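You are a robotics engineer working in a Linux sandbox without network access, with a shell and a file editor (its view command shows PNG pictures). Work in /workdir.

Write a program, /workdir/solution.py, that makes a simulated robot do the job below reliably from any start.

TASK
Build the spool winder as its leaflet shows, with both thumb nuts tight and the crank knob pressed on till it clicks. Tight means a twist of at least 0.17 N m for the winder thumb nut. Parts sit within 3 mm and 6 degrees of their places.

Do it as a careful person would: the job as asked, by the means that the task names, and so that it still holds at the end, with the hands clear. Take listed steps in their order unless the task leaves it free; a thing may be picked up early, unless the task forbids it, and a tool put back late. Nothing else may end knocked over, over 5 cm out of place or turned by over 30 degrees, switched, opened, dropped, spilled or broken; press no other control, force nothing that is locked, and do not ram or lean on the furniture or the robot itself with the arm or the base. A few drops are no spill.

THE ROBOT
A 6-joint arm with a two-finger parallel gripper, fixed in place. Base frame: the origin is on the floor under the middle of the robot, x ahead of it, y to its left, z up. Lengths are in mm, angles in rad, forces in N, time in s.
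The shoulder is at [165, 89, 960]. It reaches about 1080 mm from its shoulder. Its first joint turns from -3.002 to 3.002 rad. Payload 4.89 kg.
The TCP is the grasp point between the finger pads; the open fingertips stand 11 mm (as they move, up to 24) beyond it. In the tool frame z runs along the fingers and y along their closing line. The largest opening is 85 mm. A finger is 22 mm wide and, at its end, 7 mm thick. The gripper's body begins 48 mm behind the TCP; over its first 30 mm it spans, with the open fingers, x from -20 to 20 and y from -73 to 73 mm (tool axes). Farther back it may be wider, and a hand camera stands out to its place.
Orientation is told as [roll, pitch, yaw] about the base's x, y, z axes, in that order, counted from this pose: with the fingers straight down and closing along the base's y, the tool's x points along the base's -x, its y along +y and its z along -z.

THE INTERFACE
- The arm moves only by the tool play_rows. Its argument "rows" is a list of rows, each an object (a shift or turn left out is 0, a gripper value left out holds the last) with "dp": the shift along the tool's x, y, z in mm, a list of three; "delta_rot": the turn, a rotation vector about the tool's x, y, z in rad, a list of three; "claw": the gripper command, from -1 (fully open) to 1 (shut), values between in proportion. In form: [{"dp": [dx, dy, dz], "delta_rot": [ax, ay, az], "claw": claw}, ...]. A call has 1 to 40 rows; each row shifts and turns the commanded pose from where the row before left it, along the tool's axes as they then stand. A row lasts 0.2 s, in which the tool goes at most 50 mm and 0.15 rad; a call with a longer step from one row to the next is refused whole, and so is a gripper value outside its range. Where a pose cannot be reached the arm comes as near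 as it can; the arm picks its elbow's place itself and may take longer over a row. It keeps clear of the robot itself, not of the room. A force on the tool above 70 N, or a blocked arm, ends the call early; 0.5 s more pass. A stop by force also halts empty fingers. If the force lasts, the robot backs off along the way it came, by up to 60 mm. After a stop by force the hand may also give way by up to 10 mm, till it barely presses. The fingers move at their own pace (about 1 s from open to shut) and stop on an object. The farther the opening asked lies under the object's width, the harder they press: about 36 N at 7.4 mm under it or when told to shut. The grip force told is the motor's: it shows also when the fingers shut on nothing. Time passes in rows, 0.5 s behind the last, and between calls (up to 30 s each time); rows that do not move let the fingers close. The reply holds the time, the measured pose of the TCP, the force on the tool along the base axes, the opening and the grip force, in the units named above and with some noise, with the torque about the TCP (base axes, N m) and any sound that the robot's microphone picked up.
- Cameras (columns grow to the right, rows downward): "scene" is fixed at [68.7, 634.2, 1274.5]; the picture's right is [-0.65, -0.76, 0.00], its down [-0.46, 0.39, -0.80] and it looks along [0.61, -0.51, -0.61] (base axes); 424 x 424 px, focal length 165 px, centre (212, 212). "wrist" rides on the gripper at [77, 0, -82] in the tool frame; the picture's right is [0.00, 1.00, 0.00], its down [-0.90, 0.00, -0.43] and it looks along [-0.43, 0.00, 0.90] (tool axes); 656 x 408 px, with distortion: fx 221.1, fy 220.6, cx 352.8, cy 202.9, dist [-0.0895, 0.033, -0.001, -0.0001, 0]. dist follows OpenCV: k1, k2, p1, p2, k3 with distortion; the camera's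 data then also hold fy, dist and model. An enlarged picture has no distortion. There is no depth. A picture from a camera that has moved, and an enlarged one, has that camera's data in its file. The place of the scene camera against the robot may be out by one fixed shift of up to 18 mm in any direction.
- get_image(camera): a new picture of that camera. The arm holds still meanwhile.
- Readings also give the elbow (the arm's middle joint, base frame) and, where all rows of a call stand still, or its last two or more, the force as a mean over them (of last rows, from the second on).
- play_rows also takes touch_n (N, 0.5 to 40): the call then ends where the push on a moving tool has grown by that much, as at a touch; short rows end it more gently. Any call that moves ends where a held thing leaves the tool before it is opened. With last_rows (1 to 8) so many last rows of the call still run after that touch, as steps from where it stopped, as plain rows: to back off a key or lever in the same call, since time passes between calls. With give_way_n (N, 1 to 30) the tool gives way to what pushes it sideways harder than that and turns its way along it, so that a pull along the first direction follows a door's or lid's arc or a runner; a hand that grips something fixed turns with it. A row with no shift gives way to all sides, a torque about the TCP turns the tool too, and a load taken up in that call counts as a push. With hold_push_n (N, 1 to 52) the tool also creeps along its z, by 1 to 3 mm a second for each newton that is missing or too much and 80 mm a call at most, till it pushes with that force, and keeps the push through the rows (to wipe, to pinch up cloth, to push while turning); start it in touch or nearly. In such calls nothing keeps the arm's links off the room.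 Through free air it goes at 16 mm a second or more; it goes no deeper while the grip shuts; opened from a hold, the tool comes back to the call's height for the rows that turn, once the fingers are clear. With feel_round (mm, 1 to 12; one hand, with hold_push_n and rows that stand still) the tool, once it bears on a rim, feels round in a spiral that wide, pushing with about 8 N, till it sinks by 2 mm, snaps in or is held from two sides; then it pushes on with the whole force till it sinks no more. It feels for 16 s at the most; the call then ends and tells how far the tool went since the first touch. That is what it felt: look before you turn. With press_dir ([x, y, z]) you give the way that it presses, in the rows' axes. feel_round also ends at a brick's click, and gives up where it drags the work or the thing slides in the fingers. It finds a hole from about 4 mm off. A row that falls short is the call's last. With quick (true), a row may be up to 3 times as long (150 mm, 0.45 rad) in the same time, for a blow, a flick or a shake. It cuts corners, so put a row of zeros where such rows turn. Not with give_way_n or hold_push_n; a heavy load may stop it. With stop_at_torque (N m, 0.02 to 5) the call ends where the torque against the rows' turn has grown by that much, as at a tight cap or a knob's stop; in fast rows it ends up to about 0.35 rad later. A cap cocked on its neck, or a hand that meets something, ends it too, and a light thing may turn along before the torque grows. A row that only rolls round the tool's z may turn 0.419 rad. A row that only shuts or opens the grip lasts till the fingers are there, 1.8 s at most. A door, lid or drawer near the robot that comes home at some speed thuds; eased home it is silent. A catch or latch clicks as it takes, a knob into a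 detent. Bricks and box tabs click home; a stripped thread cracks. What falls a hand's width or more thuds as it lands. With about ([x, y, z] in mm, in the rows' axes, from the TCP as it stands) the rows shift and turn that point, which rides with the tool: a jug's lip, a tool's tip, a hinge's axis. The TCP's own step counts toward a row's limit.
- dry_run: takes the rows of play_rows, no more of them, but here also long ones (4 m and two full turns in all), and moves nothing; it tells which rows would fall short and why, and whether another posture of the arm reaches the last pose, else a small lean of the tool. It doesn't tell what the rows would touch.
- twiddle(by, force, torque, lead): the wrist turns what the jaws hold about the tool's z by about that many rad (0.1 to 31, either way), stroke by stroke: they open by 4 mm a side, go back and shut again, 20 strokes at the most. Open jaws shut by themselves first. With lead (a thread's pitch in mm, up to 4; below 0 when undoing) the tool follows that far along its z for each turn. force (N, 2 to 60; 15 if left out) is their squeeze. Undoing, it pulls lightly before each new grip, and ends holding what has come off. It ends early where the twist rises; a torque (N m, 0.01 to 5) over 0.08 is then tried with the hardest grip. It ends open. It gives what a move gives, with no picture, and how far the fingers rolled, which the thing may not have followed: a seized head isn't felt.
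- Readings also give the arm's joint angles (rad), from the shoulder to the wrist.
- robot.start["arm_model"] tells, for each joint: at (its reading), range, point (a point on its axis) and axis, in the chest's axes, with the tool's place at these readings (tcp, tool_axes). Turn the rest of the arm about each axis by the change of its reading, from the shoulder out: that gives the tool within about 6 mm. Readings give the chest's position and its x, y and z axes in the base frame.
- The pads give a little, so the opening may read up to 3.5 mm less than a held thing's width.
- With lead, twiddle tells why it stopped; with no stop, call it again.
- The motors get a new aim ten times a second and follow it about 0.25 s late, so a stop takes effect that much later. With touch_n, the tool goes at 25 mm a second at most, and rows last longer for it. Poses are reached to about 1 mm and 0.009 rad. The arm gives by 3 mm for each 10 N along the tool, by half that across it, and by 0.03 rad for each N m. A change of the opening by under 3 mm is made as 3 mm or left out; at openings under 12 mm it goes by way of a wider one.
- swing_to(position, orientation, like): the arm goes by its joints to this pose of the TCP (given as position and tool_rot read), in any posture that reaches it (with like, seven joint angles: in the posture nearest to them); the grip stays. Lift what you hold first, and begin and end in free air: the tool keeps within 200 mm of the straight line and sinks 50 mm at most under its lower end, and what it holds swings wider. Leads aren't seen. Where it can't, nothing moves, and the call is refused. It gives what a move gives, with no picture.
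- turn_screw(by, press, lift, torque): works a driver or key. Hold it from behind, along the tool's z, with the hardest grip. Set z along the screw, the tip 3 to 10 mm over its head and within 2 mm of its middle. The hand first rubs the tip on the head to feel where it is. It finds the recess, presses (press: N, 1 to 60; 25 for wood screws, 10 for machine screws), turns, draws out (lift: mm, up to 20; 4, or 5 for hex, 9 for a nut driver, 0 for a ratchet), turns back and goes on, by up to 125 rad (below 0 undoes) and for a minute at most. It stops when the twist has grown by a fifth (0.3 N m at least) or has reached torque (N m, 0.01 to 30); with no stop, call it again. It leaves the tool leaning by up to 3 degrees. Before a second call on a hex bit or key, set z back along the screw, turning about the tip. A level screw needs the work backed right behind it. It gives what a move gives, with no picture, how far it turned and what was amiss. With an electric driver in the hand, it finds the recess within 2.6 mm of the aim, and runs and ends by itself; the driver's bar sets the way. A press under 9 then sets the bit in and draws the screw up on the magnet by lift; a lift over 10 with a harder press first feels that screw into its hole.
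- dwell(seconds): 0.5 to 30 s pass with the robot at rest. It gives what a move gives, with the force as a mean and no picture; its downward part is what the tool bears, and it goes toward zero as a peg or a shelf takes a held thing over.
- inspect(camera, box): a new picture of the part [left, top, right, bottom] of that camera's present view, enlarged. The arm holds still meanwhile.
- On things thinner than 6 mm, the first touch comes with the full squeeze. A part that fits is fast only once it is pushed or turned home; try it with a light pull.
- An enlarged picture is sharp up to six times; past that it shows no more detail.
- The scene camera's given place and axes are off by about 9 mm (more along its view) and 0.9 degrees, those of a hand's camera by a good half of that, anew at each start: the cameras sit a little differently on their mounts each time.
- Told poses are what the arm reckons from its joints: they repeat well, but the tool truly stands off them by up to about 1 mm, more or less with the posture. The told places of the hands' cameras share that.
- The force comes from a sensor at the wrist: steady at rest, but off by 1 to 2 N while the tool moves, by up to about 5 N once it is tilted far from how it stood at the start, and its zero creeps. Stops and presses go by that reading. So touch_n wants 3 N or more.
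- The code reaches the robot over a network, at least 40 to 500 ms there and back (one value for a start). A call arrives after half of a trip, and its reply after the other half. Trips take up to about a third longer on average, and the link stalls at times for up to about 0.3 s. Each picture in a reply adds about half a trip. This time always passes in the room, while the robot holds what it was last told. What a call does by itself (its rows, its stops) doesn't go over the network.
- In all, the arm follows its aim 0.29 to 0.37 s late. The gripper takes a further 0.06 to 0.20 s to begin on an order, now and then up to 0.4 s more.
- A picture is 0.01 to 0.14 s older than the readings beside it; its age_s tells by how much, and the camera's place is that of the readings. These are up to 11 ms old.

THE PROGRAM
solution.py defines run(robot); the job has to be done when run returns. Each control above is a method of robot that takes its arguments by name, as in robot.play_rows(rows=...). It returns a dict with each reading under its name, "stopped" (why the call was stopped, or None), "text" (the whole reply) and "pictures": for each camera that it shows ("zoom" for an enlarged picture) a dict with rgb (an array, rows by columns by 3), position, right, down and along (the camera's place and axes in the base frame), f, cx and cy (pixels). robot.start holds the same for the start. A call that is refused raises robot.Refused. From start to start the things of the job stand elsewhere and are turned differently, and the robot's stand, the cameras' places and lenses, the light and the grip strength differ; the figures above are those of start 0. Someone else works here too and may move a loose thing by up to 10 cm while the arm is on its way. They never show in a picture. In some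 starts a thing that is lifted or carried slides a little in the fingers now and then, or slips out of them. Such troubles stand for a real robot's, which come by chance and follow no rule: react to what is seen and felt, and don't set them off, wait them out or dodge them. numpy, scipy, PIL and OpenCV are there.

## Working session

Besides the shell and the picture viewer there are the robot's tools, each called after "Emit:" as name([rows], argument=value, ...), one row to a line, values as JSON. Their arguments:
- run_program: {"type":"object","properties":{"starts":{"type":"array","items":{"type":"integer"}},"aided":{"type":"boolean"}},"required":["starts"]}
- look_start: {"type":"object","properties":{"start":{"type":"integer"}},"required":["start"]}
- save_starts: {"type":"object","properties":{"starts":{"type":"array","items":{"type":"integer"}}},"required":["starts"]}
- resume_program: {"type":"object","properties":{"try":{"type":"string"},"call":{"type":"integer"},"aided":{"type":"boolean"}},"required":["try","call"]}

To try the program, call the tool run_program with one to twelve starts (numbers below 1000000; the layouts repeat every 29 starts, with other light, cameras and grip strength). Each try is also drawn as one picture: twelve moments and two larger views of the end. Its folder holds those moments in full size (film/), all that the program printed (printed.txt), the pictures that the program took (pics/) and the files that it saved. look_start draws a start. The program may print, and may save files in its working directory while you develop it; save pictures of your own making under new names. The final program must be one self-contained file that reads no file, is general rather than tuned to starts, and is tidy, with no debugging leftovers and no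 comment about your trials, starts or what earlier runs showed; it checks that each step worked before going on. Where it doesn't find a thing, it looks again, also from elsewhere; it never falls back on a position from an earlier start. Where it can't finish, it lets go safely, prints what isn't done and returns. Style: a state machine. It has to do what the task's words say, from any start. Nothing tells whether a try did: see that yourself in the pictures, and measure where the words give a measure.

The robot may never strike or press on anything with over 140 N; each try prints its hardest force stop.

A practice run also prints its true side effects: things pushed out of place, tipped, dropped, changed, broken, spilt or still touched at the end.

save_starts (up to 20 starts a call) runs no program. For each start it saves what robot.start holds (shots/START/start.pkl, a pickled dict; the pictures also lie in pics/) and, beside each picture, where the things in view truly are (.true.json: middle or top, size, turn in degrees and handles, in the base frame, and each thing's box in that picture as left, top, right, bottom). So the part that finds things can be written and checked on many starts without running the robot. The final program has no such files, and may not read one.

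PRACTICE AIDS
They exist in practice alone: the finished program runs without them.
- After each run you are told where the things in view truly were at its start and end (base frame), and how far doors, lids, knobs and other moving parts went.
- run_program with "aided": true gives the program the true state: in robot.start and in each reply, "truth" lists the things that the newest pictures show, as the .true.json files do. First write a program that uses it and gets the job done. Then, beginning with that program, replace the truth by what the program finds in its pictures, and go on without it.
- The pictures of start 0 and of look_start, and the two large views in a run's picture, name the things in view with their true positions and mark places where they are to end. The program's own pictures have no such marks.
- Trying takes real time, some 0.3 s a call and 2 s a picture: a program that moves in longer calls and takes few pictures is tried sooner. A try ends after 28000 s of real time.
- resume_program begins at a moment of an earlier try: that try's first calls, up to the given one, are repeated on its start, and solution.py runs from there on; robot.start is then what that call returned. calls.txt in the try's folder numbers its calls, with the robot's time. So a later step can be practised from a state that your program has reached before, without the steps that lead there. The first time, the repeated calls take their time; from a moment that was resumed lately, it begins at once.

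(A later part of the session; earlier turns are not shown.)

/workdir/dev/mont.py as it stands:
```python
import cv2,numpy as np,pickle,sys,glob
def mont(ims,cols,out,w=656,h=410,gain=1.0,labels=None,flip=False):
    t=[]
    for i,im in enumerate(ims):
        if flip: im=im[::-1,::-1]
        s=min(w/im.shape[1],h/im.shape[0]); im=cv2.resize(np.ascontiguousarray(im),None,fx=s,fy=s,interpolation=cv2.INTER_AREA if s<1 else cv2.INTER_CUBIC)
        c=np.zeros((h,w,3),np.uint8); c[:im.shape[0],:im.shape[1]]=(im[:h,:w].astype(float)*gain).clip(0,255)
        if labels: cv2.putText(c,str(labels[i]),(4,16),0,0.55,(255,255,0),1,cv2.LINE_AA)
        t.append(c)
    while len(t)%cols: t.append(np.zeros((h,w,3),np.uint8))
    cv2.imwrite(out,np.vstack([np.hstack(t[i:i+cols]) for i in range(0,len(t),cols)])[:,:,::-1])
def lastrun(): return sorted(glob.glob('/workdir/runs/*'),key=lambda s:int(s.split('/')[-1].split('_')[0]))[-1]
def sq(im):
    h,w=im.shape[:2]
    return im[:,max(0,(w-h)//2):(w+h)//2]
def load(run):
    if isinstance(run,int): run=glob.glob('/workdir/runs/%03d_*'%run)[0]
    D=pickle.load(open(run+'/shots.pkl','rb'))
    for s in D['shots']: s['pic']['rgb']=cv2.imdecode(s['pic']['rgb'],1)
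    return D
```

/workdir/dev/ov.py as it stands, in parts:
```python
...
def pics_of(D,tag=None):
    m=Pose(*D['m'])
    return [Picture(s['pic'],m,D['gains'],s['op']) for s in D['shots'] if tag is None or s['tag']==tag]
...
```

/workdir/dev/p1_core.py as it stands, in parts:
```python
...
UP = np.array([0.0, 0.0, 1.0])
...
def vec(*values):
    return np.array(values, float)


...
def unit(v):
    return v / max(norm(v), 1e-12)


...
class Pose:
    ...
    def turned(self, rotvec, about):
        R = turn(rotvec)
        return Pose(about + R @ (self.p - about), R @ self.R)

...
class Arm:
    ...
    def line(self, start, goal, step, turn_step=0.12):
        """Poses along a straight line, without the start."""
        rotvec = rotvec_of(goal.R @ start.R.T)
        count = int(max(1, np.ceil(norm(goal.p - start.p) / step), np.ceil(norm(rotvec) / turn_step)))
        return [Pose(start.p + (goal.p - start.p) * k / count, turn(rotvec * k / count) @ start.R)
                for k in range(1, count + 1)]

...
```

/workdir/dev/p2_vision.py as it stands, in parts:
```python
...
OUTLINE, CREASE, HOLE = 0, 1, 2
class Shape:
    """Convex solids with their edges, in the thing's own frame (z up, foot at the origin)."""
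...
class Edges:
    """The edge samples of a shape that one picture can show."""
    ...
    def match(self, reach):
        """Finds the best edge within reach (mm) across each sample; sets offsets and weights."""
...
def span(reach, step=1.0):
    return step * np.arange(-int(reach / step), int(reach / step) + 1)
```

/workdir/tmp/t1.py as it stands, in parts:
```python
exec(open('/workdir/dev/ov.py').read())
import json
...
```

View /workdir/tmp/a.png

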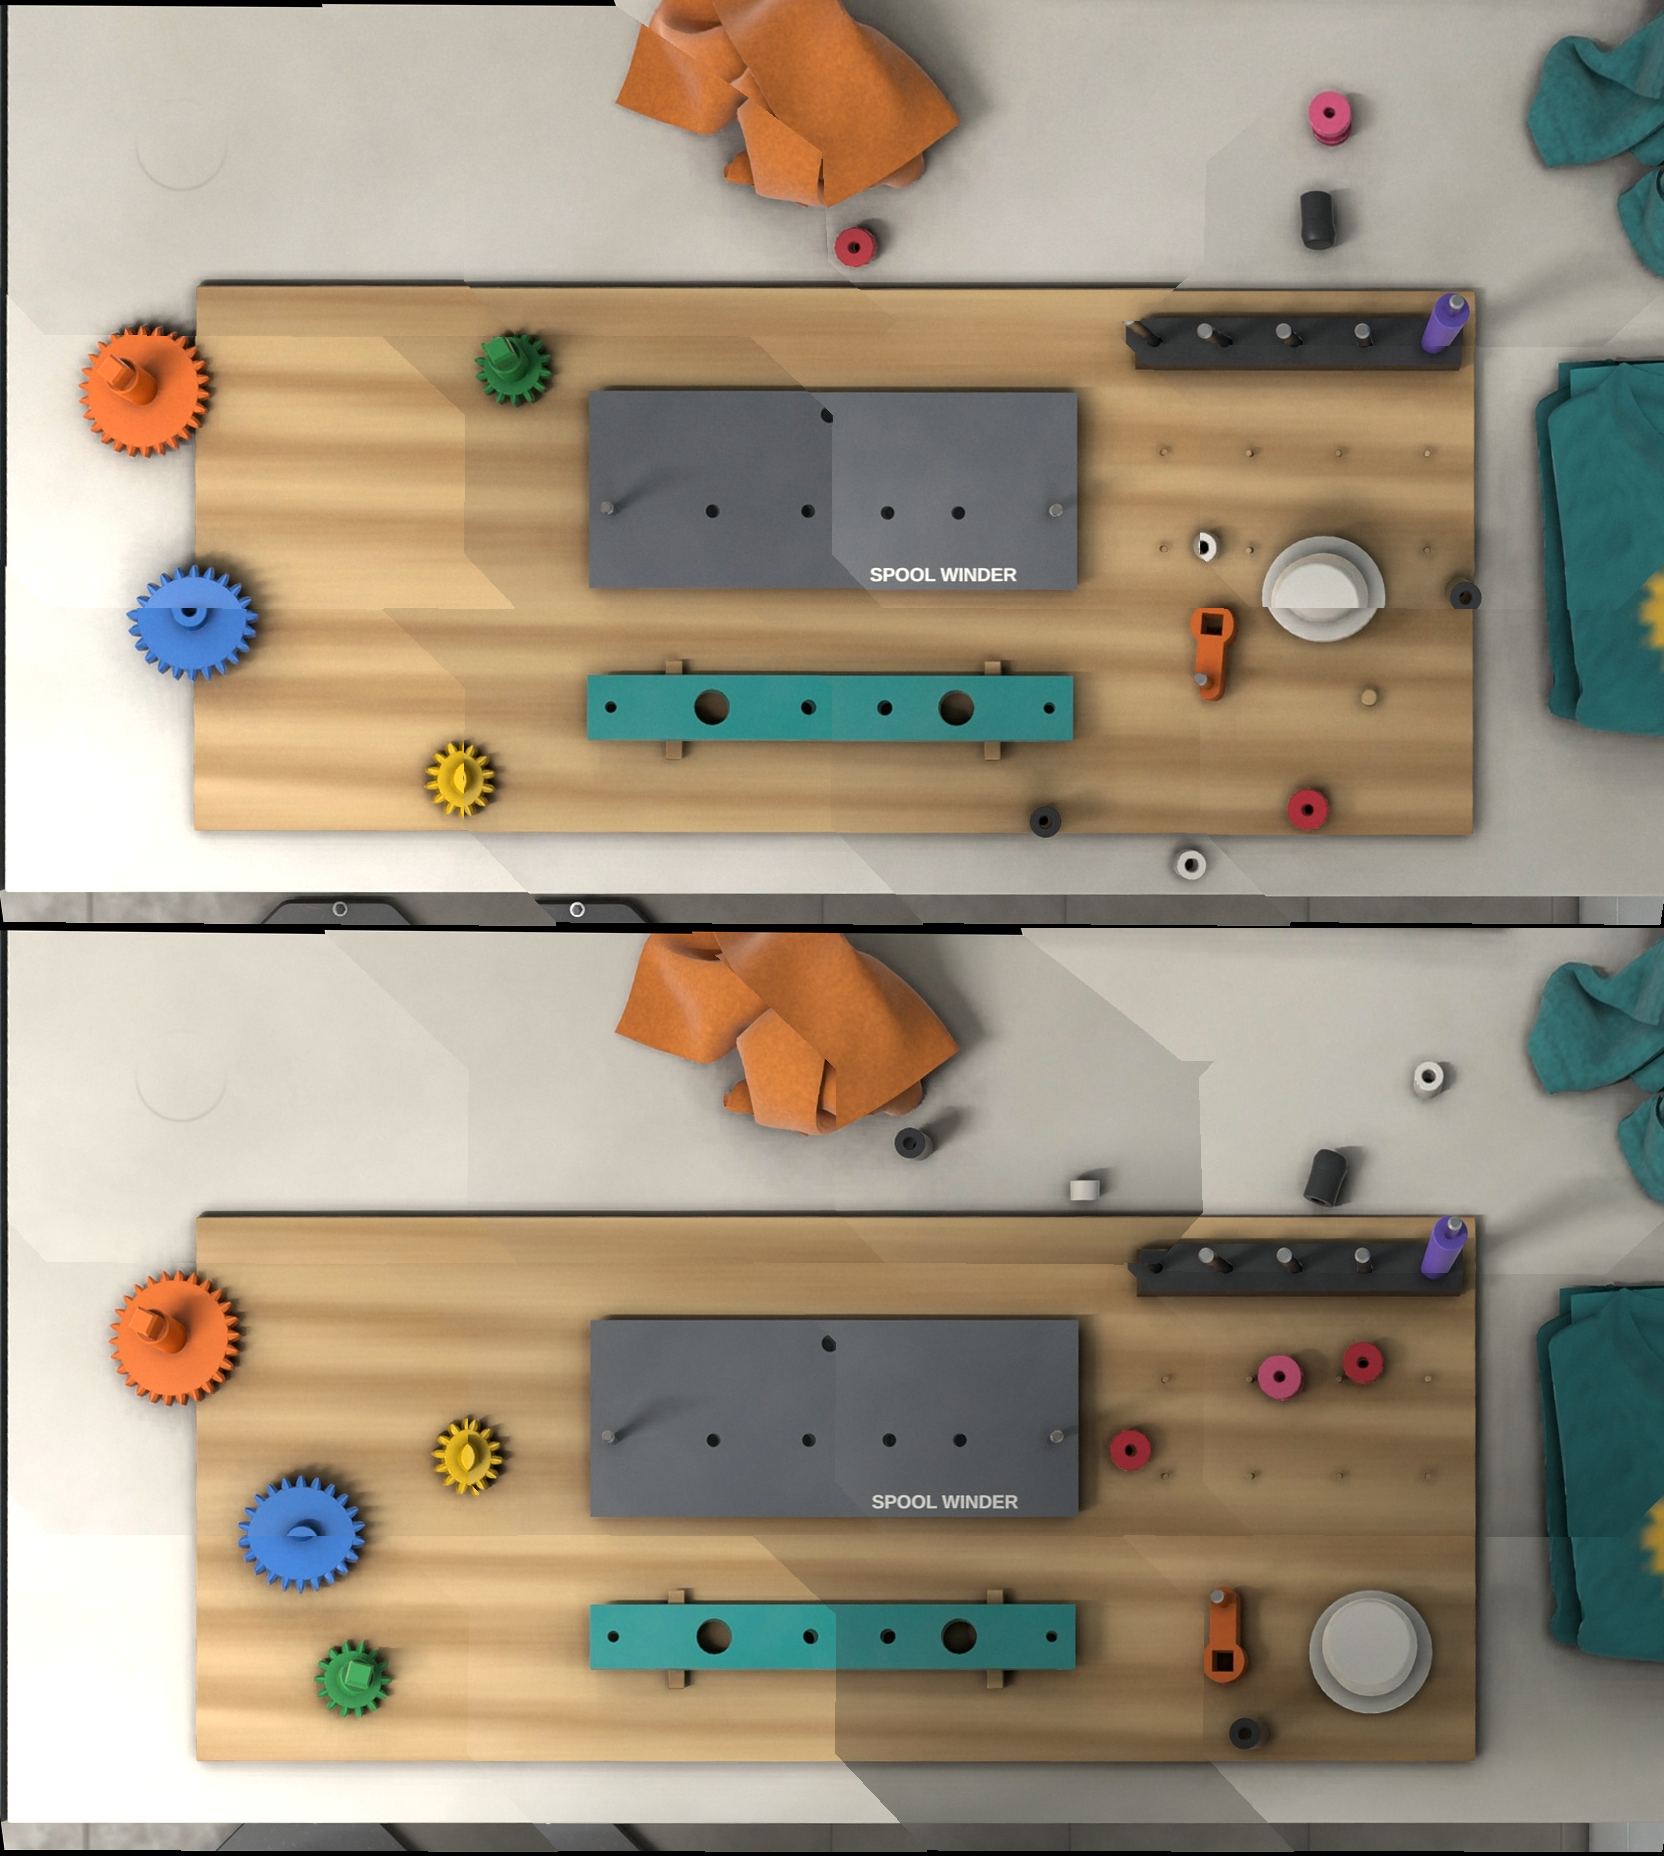

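```bash
cd /workdir && cat > tmp/v1.py <<'E'
exec(open('/workdir/dev/ov.py').read())
def ft(name,mk,x,pics,kit,rngs=((.7,span(3,.5)),(.4,span(.6,.15)))):
    x=np.array(x,float)
    def score(x,s):
        sh=mk(*x); V=[Edges(sh,kit,p).match(s*1.5) for p in pics]
        return sum((v.weights*np.exp(-(v.offsets/v.scale/s)**2)).sum() for v in V)/(1+sum(len(v.weights) for v in V))
    for s,rng in rngs:
        for k in range(len(x)):
            e=np.eye(len(x))[k]; x=x+e*max(rng,key=lambda d:score(x+e*d,s)-1e-4*abs(d))
    print(name,x.round(1),round(score(x,.5),2),flush=True)
def rect(z):
    def mk(a,b,c,d):
        s=Shape(None,2.); C=[vec(a,c,z),vec(b,c,z),vec(b,d,z),vec(a,d,z)]
        for k in range(4): s.line(C[k],C[(k+1)%4],np.cross(unit(C[(k+1)%4]-C[k]),UP),OUTLINE)
        return s
    return mk
for s in (0,7,14,18):
    D=load('runs/012_start%d'%s); kit=Pose(*D['kit']); P=pics_of(D,'tile')
    ft('board',rect(-16),(-398.5,401.5,-199.5,140.5),P,kit)
    ft('plate',rect(0),(-150,152,-46,72),P,kit)
    ft('rack',rect(-2),(190,390,91,117),P[8:],kit)
D=load(10); kit=Pose(*D['kit']); P=pics_of(D,'rack')+pics_of(D,'nut')+pics_of(D,'roller')+pics_of(D,'pillar')
for x,y in ((206,37),(261,37),(371,37),(316,-23),(371,-23)):
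    ft('pin',lambda x,y,r,h:Shape().turned([(max(r,.5),-16),(max(r,.5),-16+h)],at=(x,y)),(x,y,2,6),P,kit)
D=load('runs/012_start14'); kit=Pose(*D['kit']); P=pics_of(D,'tile')
ft('big',lambda x,y,r,h:Shape().turned([(max(r,.5),-16),(max(r,.5),-16+h)],at=(x,y)),(335,-115,5,6),P[8:],kit)
E
python3 tmp/v1.py
```

```text
board [-397.6  402.2 -199.7  139.5] 0.53
plate [-149.8  152.2  -46.2   75.2] 0.64
rack [190.6 392.4  90.4 120.4] 0.45
board [-398.   401.5 -202.2  143.6] 0.4
plate [-150.4  151.7  -46.8   71.5] 0.53
rack [189.6 391.8  92.4 116.4] 0.43
board [-397.8  403.8 -199.7  140.2] 0.37
plate [-150.5  151.4  -45.8   71.6] 0.59
rack [189.4 391.8  88.5 118.6] 0.45
board [-397.6  401.7 -200.4  139.3] 0.68
plate [-150.   152.2  -46.5   75.2] 0.81
rack [190.2 392.   89.6 119.7] 0.45
pin [209.2  37.2   1.8   5. ] 0.48
pin [261.2  37.7   1.6   6. ] 0.62
pin [371.   37.7   1.5   6.8] 0.56
pin [316.4 -21.8   2.    5.2] 0.63
pin [367.7 -22.2   2.4   6. ] 0.44
big [ 335.3 -116.     4.5    2.4] 0.69
```

Emit:
run_program(starts=[2,3,4,6,9,11,13,15], aided=true)

```text
start 2: the program ran to its end; ended at 64 s after 47 calls; force stops 0; side effects: none; picture: runs/013_start2/film.png
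truly, at the start (base frame, mm): steel axle middle [841.0, 65.0, 776.0], turned -45.0 degrees; steel axle middle [871.0, 35.0, 776.0], turned -45.0 degrees; steel axle middle [901.0, 6.0, 776.0], turned -45.0 degrees; steel axle middle [931.0, -24.0, 776.0], turned -45.0 degrees; bridge pillar middle [1002.0, 108.0, 757.0], turned 93.0 degrees; bridge pillar middle [911.0, 142.0, 757.0], turned 133.0 degrees; crank gear middle [406.0, 468.0, 779.0], turned 71.0 degrees; double gear middle [308.0, 380.0, 765.0], turned 114.0 degrees; idler gear middle [551.0, 339.0, 759.0], turned -137.0 degrees; spindle gear middle [322.0, 221.0, 773.0], turned -160.0 degrees; gear bridge middle [532.0, 49.0, 764.0], turned -45.0 degrees; winder crank middle [656.0, -132.0, 763.0], turned -45.0 degrees; spool hub middle [757.0, -124.0, 780.0], turned -141.0 degrees; guide post middle [960.0, -54.0, 810.0], turned -45.0 degrees; guide roller middle [699.0, -185.0, 757.0], turned 137.0 degrees; winder thumb nut middle [760.0, 175.0, 756.0], turned 91.0 degrees
truly, at the end (base frame, mm): steel axle middle [841.0, 65.0, 776.0], turned -45.0 degrees; steel axle middle [871.0, 35.0, 776.0], turned -45.0 degrees; steel axle middle [901.0, 6.0, 776.0], turned -45.0 degrees; steel axle middle [931.0, -24.0, 776.0], turned -45.0 degrees; gear spacer middle [888.0, -31.0, 755.0], turned -58.0 degrees; bridge pillar middle [1002.0, 108.0, 757.0], turned 93.0 degrees; bridge pillar middle [911.0, 142.0, 757.0], turned 133.0 degrees; crank gear middle [406.0, 468.0, 779.0], turned 71.0 degrees; double gear middle [308.0, 380.0, 765.0], turned 114.0 degrees; idler gear middle [551.0, 339.0, 759.0], turned -137.0 degrees; spindle gear middle [322.0, 221.0, 773.0], turned -160.0 degrees; gear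 bridge middle [532.0, 49.0, 764.0], turned -45.0 degrees; winder crank middle [656.0, -132.0, 763.0], turned -45.0 degrees; spool hub middle [757.0, -124.0, 780.0], turned -141.0 degrees; guide post middle [960.0, -54.0, 810.0], turned -45.0 degrees; guide roller middle [699.0, -185.0, 757.0], turned 137.0 degrees
side 0 [535.  52. 760.]
cal 5 [-2.33 -0.33  2.39] [621.2  137.46 765.26] 0.087

start 3: the program ran to its end; ended at 65 s after 47 calls; force stops 0; side effects: none; picture: runs/013_start3/film.png
truly, at the start (base frame, mm): steel axle middle [806.0, 171.0, 776.0], turned -45.0 degrees; steel axle middle [836.0, 141.0, 776.0], turned -45.0 degrees; gear spacer middle [640.0, 371.0, 755.0], turned -108.0 degrees; gear spacer middle [879.0, 20.0, 755.0], turned 174.0 degrees; bridge pillar middle [699.0, -151.0, 766.0], turned -129.0 degrees; crank gear middle [380.0, 566.0, 779.0], turned 53.0 degrees; double gear middle [256.0, 498.0, 761.0], turned 110.0 degrees; idler gear middle [494.0, 459.0, 759.0], turned 0.0 degrees; spindle gear middle [308.0, 359.0, 773.0], turned 36.0 degrees; gear bridge middle [497.0, 155.0, 764.0], turned -45.0 degrees; winder crank middle [702.0, 317.0, 763.0], turned -168.0 degrees; spool hub middle [706.0, -46.0, 780.0], turned 32.0 degrees; guide post middle [925.0, 52.0, 810.0], turned -45.0 degrees; guide roller middle [909.0, 218.0, 748.0], turned -15.0 degrees; winder thumb nut middle [762.0, 277.0, 749.0], turned 131.0 degrees; winder thumb nut middle [420.0, 115.0, 751.0], turned -152.0 degrees
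truly, at the end (base frame, mm): steel axle middle [806.0, 171.0, 776.0], turned -45.0 degrees; steel axle middle [836.0, 141.0, 776.0], turned -45.0 degrees; steel axle middle [865.0, 112.0, 776.0], turned -45.0 degrees; steel axle middle [895.0, 82.0, 776.0], turned -45.0 degrees; gear spacer middle [640.0, 371.0, 755.0], turned -108.0 degrees; gear spacer middle [879.0, 20.0, 755.0], turned 174.0 degrees; bridge pillar middle [968.0, 89.0, 749.0], turned 135.0 degrees; crank gear middle [380.0, 566.0, 779.0], turned 53.0 degrees; double gear middle [256.0, 498.0, 761.0], turned 110.0 degrees; idler gear middle [494.0, 459.0, 759.0], turned 0.0 degrees; spindle gear middle [308.0, 359.0, 773.0], turned 36.0 degrees; gear bridge middle [497.0, 155.0, 764.0], turned -45.0 degrees; winder crank middle [702.0, 317.0, 763.0], turned -168.0 degrees; spool hub middle [706.0, -46.0, 780.0], turned 32.0 degrees; guide post middle [925.0, 52.0, 810.0], turned -45.0 degrees; guide roller middle [909.0, 218.0, 748.0], turned -15.0 degrees
side 0 [488. 154. 760.]
cal 5 [ 3.12  1.75 -2.43] [584.02 243.35 765.44] 0.099

start 4: the program ran to its end; ended at 75 s after 49 calls; force stops 0; side effects: none; picture: runs/013_start4/film.png
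truly, at the start (base frame, mm): steel axle middle [675.0, 691.0, 776.0], turned 0.0 degrees; gear spacer middle [391.0, 684.0, 755.0], turned 49.0 degrees; gear spacer middle [514.0, 389.0, 755.0], turned -155.0 degrees; bridge pillar middle [695.0, 743.0, 749.0], turned -1.0 degrees; bridge pillar middle [723.0, 556.0, 766.0], turned 69.0 degrees; crank gear middle [-6.0, 632.0, 779.0], turned 18.0 degrees; double gear middle [44.0, 502.0, 765.0], turned 0.0 degrees; idler gear middle [96.0, 685.0, 759.0], turned -145.0 degrees; spindle gear middle [-42.0, 466.0, 773.0], turned 90.0 degrees; gear bridge middle [342.0, 461.0, 764.0], turned 0.0 degrees; winder crank middle [602.0, 478.0, 763.0], turned -79.0 degrees; spool hub middle [608.0, 567.0, 780.0], turned 2.0 degrees; guide post middle [717.0, 691.0, 810.0], turned 0.0 degrees; guide roller middle [720.0, 377.0, 753.0], turned 145.0 degrees; winder thumb nut middle [283.0, 749.0, 747.0], turned -22.0 degrees; winder thumb nut middle [682.0, 578.0, 756.0], turned 5.0 degrees
truly, at the end (base frame, mm): steel axle middle [549.0, 691.0, 776.0], turned 0.0 degrees; steel axle middle [591.0, 691.0, 776.0], turned 0.0 degrees; steel axle middle [633.0, 691.0, 776.0], turned 0.0 degrees; steel axle middle [675.0, 691.0, 776.0], turned 0.0 degrees; gear spacer middle [391.0, 684.0, 755.0], turned 49.0 degrees; bridge pillar middle [695.0, 743.0, 749.0], turned -1.0 degrees; bridge pillar middle [723.0, 556.0, 766.0], turned 69.0 degrees; crank gear middle [-6.0, 632.0, 779.0], turned 18.0 degrees; double gear middle [44.0, 502.0, 765.0], turned 0.0 degrees; idler gear middle [96.0, 685.0, 759.0], turned -145.0 degrees; spindle gear middle [-42.0, 466.0, 773.0], turned 90.0 degrees; gear bridge middle [342.0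, 461.0, 764.0], turned 0.0 degrees; winder crank middle [602.0, 478.0, 763.0], turned -79.0 degrees; spool hub middle [608.0, 567.0, 780.0], turned 2.0 degrees; guide post middle [717.0, 691.0, 810.0], turned 0.0 degrees; guide roller middle [720.0, 377.0, 753.0], turned 145.0 degrees
side 0 [341. 460. 762.]
cal 5 [-4.13 -0.13  3.53] [341.96 585.22 766.14] 0.071

start 6: the program ran to its end; ended at 66 s after 45 calls; force stops 0; side effects: none; picture: runs/013_start6/film.png
truly, at the start (base frame, mm): steel axle middle [907.0, 0.0, 776.0], turned -45.0 degrees; steel axle middle [936.0, -30.0, 776.0], turned -45.0 degrees; steel axle middle [966.0, -59.0, 776.0], turned -45.0 degrees; gear spacer middle [824.0, -289.0, 755.0], turned 140.0 degrees; crank gear middle [407.0, 464.0, 774.0], turned 44.0 degrees; double gear middle [401.0, 279.0, 765.0], turned -57.0 degrees; idler gear middle [429.0, 161.0, 759.0], turned 157.0 degrees; spindle gear middle [507.0, 390.0, 773.0], turned 166.0 degrees; gear bridge middle [568.0, 13.0, 764.0], turned -45.0 degrees; winder crank middle [733.0, -163.0, 763.0], turned 138.0 degrees; spool hub middle [946.0, 140.0, 771.0], turned -24.0 degrees; guide post middle [996.0, -89.0, 810.0], turned -45.0 degrees; guide roller middle [792.0, -187.0, 757.0], turned -131.0 degrees; winder thumb nut middle [854.0, -33.0, 756.0], turned 73.0 degrees; winder thumb nut middle [920.0, -185.0, 756.0], turned -135.0 degrees; crank knob middle [843.0, -193.0, 759.0], turned 62.0 degrees
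truly, at the end (base frame, mm): steel axle middle [907.0, 0.0, 776.0], turned -45.0 degrees; steel axle middle [936.0, -30.0, 776.0], turned -45.0 degrees; steel axle middle [966.0, -59.0, 776.0], turned -45.0 degrees; gear spacer middle [824.0, 175.0, 746.0], turned 100.0 degrees; bridge pillar middle [1012.0, 39.0, 757.0], turned -1.0 degrees; bridge pillar middle [1076.0, -44.0, 757.0], turned 168.0 degrees; crank gear middle [407.0, 464.0, 774.0], turned 44.0 degrees; double gear middle [401.0, 279.0, 765.0], turned -57.0 degrees; idler gear middle [429.0, 161.0, 759.0], turned 157.0 degrees; spindle gear middle [507.0, 390.0, 773.0], turned 166.0 degrees; gear bridge middle [568.0, 13.0, 764.0], turned -45.0 degrees; spool hub middle [946.0, 140.0, 771.0], turned -24.0 degrees; guide post middle [996.0, -89.0, 810.0], turned -45.0 degrees; winder leaflet middle [1108.0, 261.0, 873.0], turned -44.0 degrees; teal t-shirt middle [1239.0, -108.0, 775.0], its own corners (two of the hem, then the upper outer ends) [[1299.0, -133.0, 741.0], [1230.0, -131.0, 741.0], [1170.0, -24.0, 741.0], [1249.0, -63.0, 741.0]], the middle of its top edge [1243.0, -81.0, 816.0], 17% lying open; folded teal t-shirt middle [1027.0, -305.0, 771.0], turned -44.0 degrees
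side 0 [564.   8. 755.]
cal 5 [ 2.22 -1.58 -3.16] [655.85 101.13 765.27] 0.074

start 9: the program ran to its end; ended at 74 s after 47 calls; force stops 0; side effects: none; picture: runs/013_start9/film.png
truly, at the start (base frame, mm): gear spacer middle [691.0, 29.0, 755.0], turned 13.0 degrees; gear spacer middle [634.0, -52.0, 755.0], turned 169.0 degrees; bridge pillar middle [964.0, 142.0, 757.0], turned -111.0 degrees; bridge pillar middle [956.0, 221.0, 757.0], turned 118.0 degrees; crank gear middle [375.0, 523.0, 779.0], turned 60.0 degrees; double gear middle [262.0, 447.0, 756.0], turned -180.0 degrees; idler gear middle [561.0, 422.0, 759.0], turned 133.0 degrees; spindle gear middle [491.0, 352.0, 773.0], turned -60.0 degrees; gear bridge middle [532.0, 119.0, 764.0], turned -45.0 degrees; winder crank middle [741.0, 258.0, 763.0], turned 17.0 degrees; spool hub middle [784.0, -94.0, 780.0], turned 160.0 degrees; guide post middle [960.0, 17.0, 810.0], turned -45.0 degrees; guide roller middle [863.0, -37.0, 757.0], turned 8.0 degrees; winder thumb nut middle [903.0, 156.0, 747.0], turned -122.0 degrees; winder thumb nut middle [711.0, -151.0, 756.0], turned 97.0 degrees; crank knob middle [890.0, 200.0, 750.0], turned -87.0 degrees
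truly, at the end (base frame, mm): steel axle middle [841.0, 136.0, 776.0], turned -45.0 degrees; steel axle middle [871.0, 106.0, 776.0], turned -45.0 degrees; steel axle middle [901.0, 76.0, 776.0], turned -45.0 degrees; steel axle middle [931.0, 47.0, 776.0], turned -45.0 degrees; bridge pillar middle [964.0, 142.0, 757.0], turned -111.0 degrees; bridge pillar middle [956.0, 221.0, 757.0], turned 118.0 degrees; crank gear middle [375.0, 523.0, 779.0], turned 60.0 degrees; double gear middle [262.0, 447.0, 756.0], turned -180.0 degrees; idler gear middle [561.0, 422.0, 759.0], turned 133.0 degrees; spindle gear middle [491.0, 352.0, 773.0], turned -60.0 degrees; gear bridge middle [532.0, 119.0, 764.0], turned -45.0 degrees; winder crank middle [741.0, 258.0, 763.0], turned 17.0 degrees; spool hub middle [784.0, -94.0, 780.0], turned 160.0 degrees; guide post middle [960.0, 17.0, 810.0], turned -45.0 degrees; winder thumb nut middle [903.0, 156.0, 747.0], turned -122.0 degrees; crank knob middle [890.0, 200.0, 750.0], turned -87.0 degrees
side 0 [535. 120. 764.]
cal 5 [-0.56 -3.13 -1.91] [621.53 207.26 765.35] 0.086

start 11: the program ran to its end; ended at 69 s after 48 calls; force stops 0; side effects: none; picture: runs/013_start11/film.png
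truly, at the start (base frame, mm): steel axle middle [741.0, -99.0, 776.0], turned -90.0 degrees; steel axle middle [741.0, -141.0, 776.0], turned -90.0 degrees; steel axle middle [741.0, -183.0, 776.0], turned -90.0 degrees; steel axle middle [741.0, -225.0, 776.0], turned -90.0 degrees; gear spacer middle [769.0, -223.0, 755.0], turned 68.0 degrees; bridge pillar middle [464.0, -18.0, 766.0], turned 60.0 degrees; bridge pillar middle [446.0, -250.0, 766.0], turned -152.0 degrees; crank gear middle [724.0, 458.0, 779.0], turned 148.0 degrees; double gear middle [560.0, 503.0, 765.0], turned 88.0 degrees; idler gear middle [644.0, 354.0, 759.0], turned -145.0 degrees; spindle gear middle [513.0, 348.0, 773.0], turned -118.0 degrees; gear bridge middle [511.0, 108.0, 764.0], turned -90.0 degrees; winder crank middle [581.0, -94.0, 763.0], turned -65.0 degrees; spool hub middle [607.0, -239.0, 780.0], turned 30.0 degrees; guide post middle [741.0, -267.0, 810.0], turned -90.0 degrees; guide roller middle [884.0, -153.0, 748.0], turned -87.0 degrees
truly, at the end (base frame, mm): steel axle middle [741.0, -99.0, 776.0], turned -90.0 degrees; steel axle middle [741.0, -141.0, 776.0], turned -90.0 degrees; steel axle middle [741.0, -183.0, 776.0], turned -90.0 degrees; steel axle middle [741.0, -225.0, 776.0], turned -90.0 degrees; gear spacer middle [797.0, 78.0, 746.0], turned 1.0 degrees; gear spacer middle [769.0, -223.0, 755.0], turned 68.0 degrees; bridge pillar middle [464.0, -18.0, 766.0], turned 60.0 degrees; crank gear middle [724.0, 458.0, 779.0], turned 148.0 degrees; double gear middle [560.0, 503.0, 765.0], turned 88.0 degrees; idler gear middle [644.0, 354.0, 759.0], turned -145.0 degrees; spindle gear middle [513.0, 348.0, 773.0], turned -118.0 degrees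; gear bridge middle [511.0, 108.0, 764.0], turned -90.0 degrees; winder crank middle [581.0, -94.0, 763.0], turned -65.0 degrees; spool hub middle [607.0, -239.0, 780.0], turned 30.0 degrees; guide post middle [741.0, -267.0, 810.0], turned -90.0 degrees; guide roller middle [884.0, -153.0, 748.0], turned -87.0 degrees
side 0 [517. 109. 770.]
cal 5 [-1.41 -4.48  3.7 ] [635.62 107.77 764.77] 0.114

start 13: the program ran to its end; ended at 70 s after 47 calls; force stops 0; side effects: none; picture: runs/013_start13/film.png
truly, at the start (base frame, mm): steel axle middle [806.0, 100.0, 776.0], turned -45.0 degrees; steel axle middle [836.0, 71.0, 776.0], turned -45.0 degrees; steel axle middle [865.0, 41.0, 776.0], turned -45.0 degrees; steel axle middle [895.0, 11.0, 776.0], turned -45.0 degrees; gear spacer middle [637.0, -29.0, 755.0], turned -88.0 degrees; gear spacer middle [832.0, 33.0, 755.0], turned -29.0 degrees; crank gear middle [387.0, 475.0, 779.0], turned -144.0 degrees; double gear middle [341.0, 354.0, 765.0], turned -66.0 degrees; idler gear middle [491.0, 364.0, 759.0], turned -7.0 degrees; spindle gear middle [289.0, 274.0, 773.0], turned -43.0 degrees; gear bridge middle [497.0, 84.0, 764.0], turned -45.0 degrees; winder crank middle [652.0, -124.0, 763.0], turned 32.0 degrees; spool hub middle [778.0, -54.0, 780.0], turned 115.0 degrees; guide post middle [925.0, -18.0, 810.0], turned -45.0 degrees; guide roller middle [923.0, 120.0, 748.0], turned 21.0 degrees; winder thumb nut middle [692.0, 284.0, 752.0], turned 136.0 degrees
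truly, at the end (base frame, mm): steel axle middle [806.0, 100.0, 776.0], turned -45.0 degrees; steel axle middle [836.0, 71.0, 776.0], turned -45.0 degrees; steel axle middle [865.0, 41.0, 776.0], turned -45.0 degrees; steel axle middle [895.0, 11.0, 776.0], turned -45.0 degrees; gear spacer middle [832.0, 33.0, 755.0], turned -29.0 degrees; bridge pillar middle [837.0, 230.0, 757.0], turned 88.0 degrees; bridge pillar middle [862.0, 165.0, 757.0], turned -135.0 degrees; crank gear middle [387.0, 475.0, 779.0], turned -144.0 degrees; double gear middle [341.0, 354.0, 765.0], turned -66.0 degrees; idler gear middle [491.0, 364.0, 759.0], turned -7.0 degrees; spindle gear middle [289.0, 274.0, 773.0], turned -43.0 degrees; gear bridge middle [497.0, 84.0, 764.0], turned -45.0 degrees; winder crank middle [652.0, -124.0, 763.0], turned 32.0 degrees; spool hub middle [778.0, -54.0, 780.0], turned 115.0 degrees; guide post middle [925.0, -18.0, 810.0], turned -45.0 degrees; guide roller middle [923.0, 120.0, 748.0], turned 21.0 degrees
side 0 [500.  88. 760.]
cal 5 [-0.31  3.73 -4.97] [585.47 172.1  766.16] 0.137

start 15: the program ran to its end; ended at 81 s after 48 calls; force stops 0; side effects: none; picture: runs/013_start15/film.png
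truly, at the start (base frame, mm): steel axle middle [841.0, 206.0, 776.0], turned -45.0 degrees; steel axle middle [871.0, 177.0, 776.0], turned -45.0 degrees; steel axle middle [901.0, 147.0, 776.0], turned -45.0 degrees; steel axle middle [931.0, 117.0, 776.0], turned -45.0 degrees; gear spacer middle [779.0, 330.0, 750.0], turned 163.0 degrees; bridge pillar middle [974.0, 189.0, 757.0], turned 24.0 degrees; bridge pillar middle [742.0, -110.0, 766.0], turned -129.0 degrees; crank gear middle [418.0, 566.0, 779.0], turned 9.0 degrees; double gear middle [296.0, 503.0, 765.0], turned -72.0 degrees; idler gear middle [313.0, 392.0, 759.0], turned 41.0 degrees; spindle gear middle [365.0, 341.0, 773.0], turned -80.0 degrees; gear bridge middle [532.0, 190.0, 764.0], turned -45.0 degrees; winder crank middle [680.0, -1.0, 763.0], turned 32.0 degrees; spool hub middle [778.0, -41.0, 780.0], turned -45.0 degrees; guide post middle [960.0, 88.0, 810.0], turned -45.0 degrees; guide roller middle [883.0, 8.0, 757.0], turned 131.0 degrees
truly, at the end (base frame, mm): steel axle middle [841.0, 206.0, 776.0], turned -45.0 degrees; steel axle middle [871.0, 177.0, 776.0], turned -45.0 degrees; steel axle middle [901.0, 147.0, 776.0], turned -45.0 degrees; steel axle middle [931.0, 117.0, 776.0], turned -45.0 degrees; gear spacer middle [779.0, 330.0, 750.0], turned 163.0 degrees; bridge pillar middle [974.0, 189.0, 757.0], turned 24.0 degrees; bridge pillar middle [742.0, -110.0, 766.0], turned -129.0 degrees; crank gear middle [418.0, 566.0, 779.0], turned 9.0 degrees; double gear middle [296.0, 503.0, 765.0], turned -72.0 degrees; idler gear middle [313.0, 392.0, 759.0], turned 41.0 degrees; spindle gear middle [365.0, 341.0, 773.0], turned -80.0 degrees; gear bridge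 middle [532.0, 190.0, 764.0], turned -45.0 degrees; winder crank middle [680.0, -1.0, 763.0], turned 32.0 degrees; spool hub middle [778.0, -41.0, 780.0], turned -45.0 degrees; guide post middle [960.0, 88.0, 810.0], turned -45.0 degrees; guide roller middle [883.0, 8.0, 757.0], turned 131.0 degrees
side 0 [539. 193. 767.]
cal 5 [5.55 3.57 0.8 ] [621.2  277.86 764.99] 0.098
```

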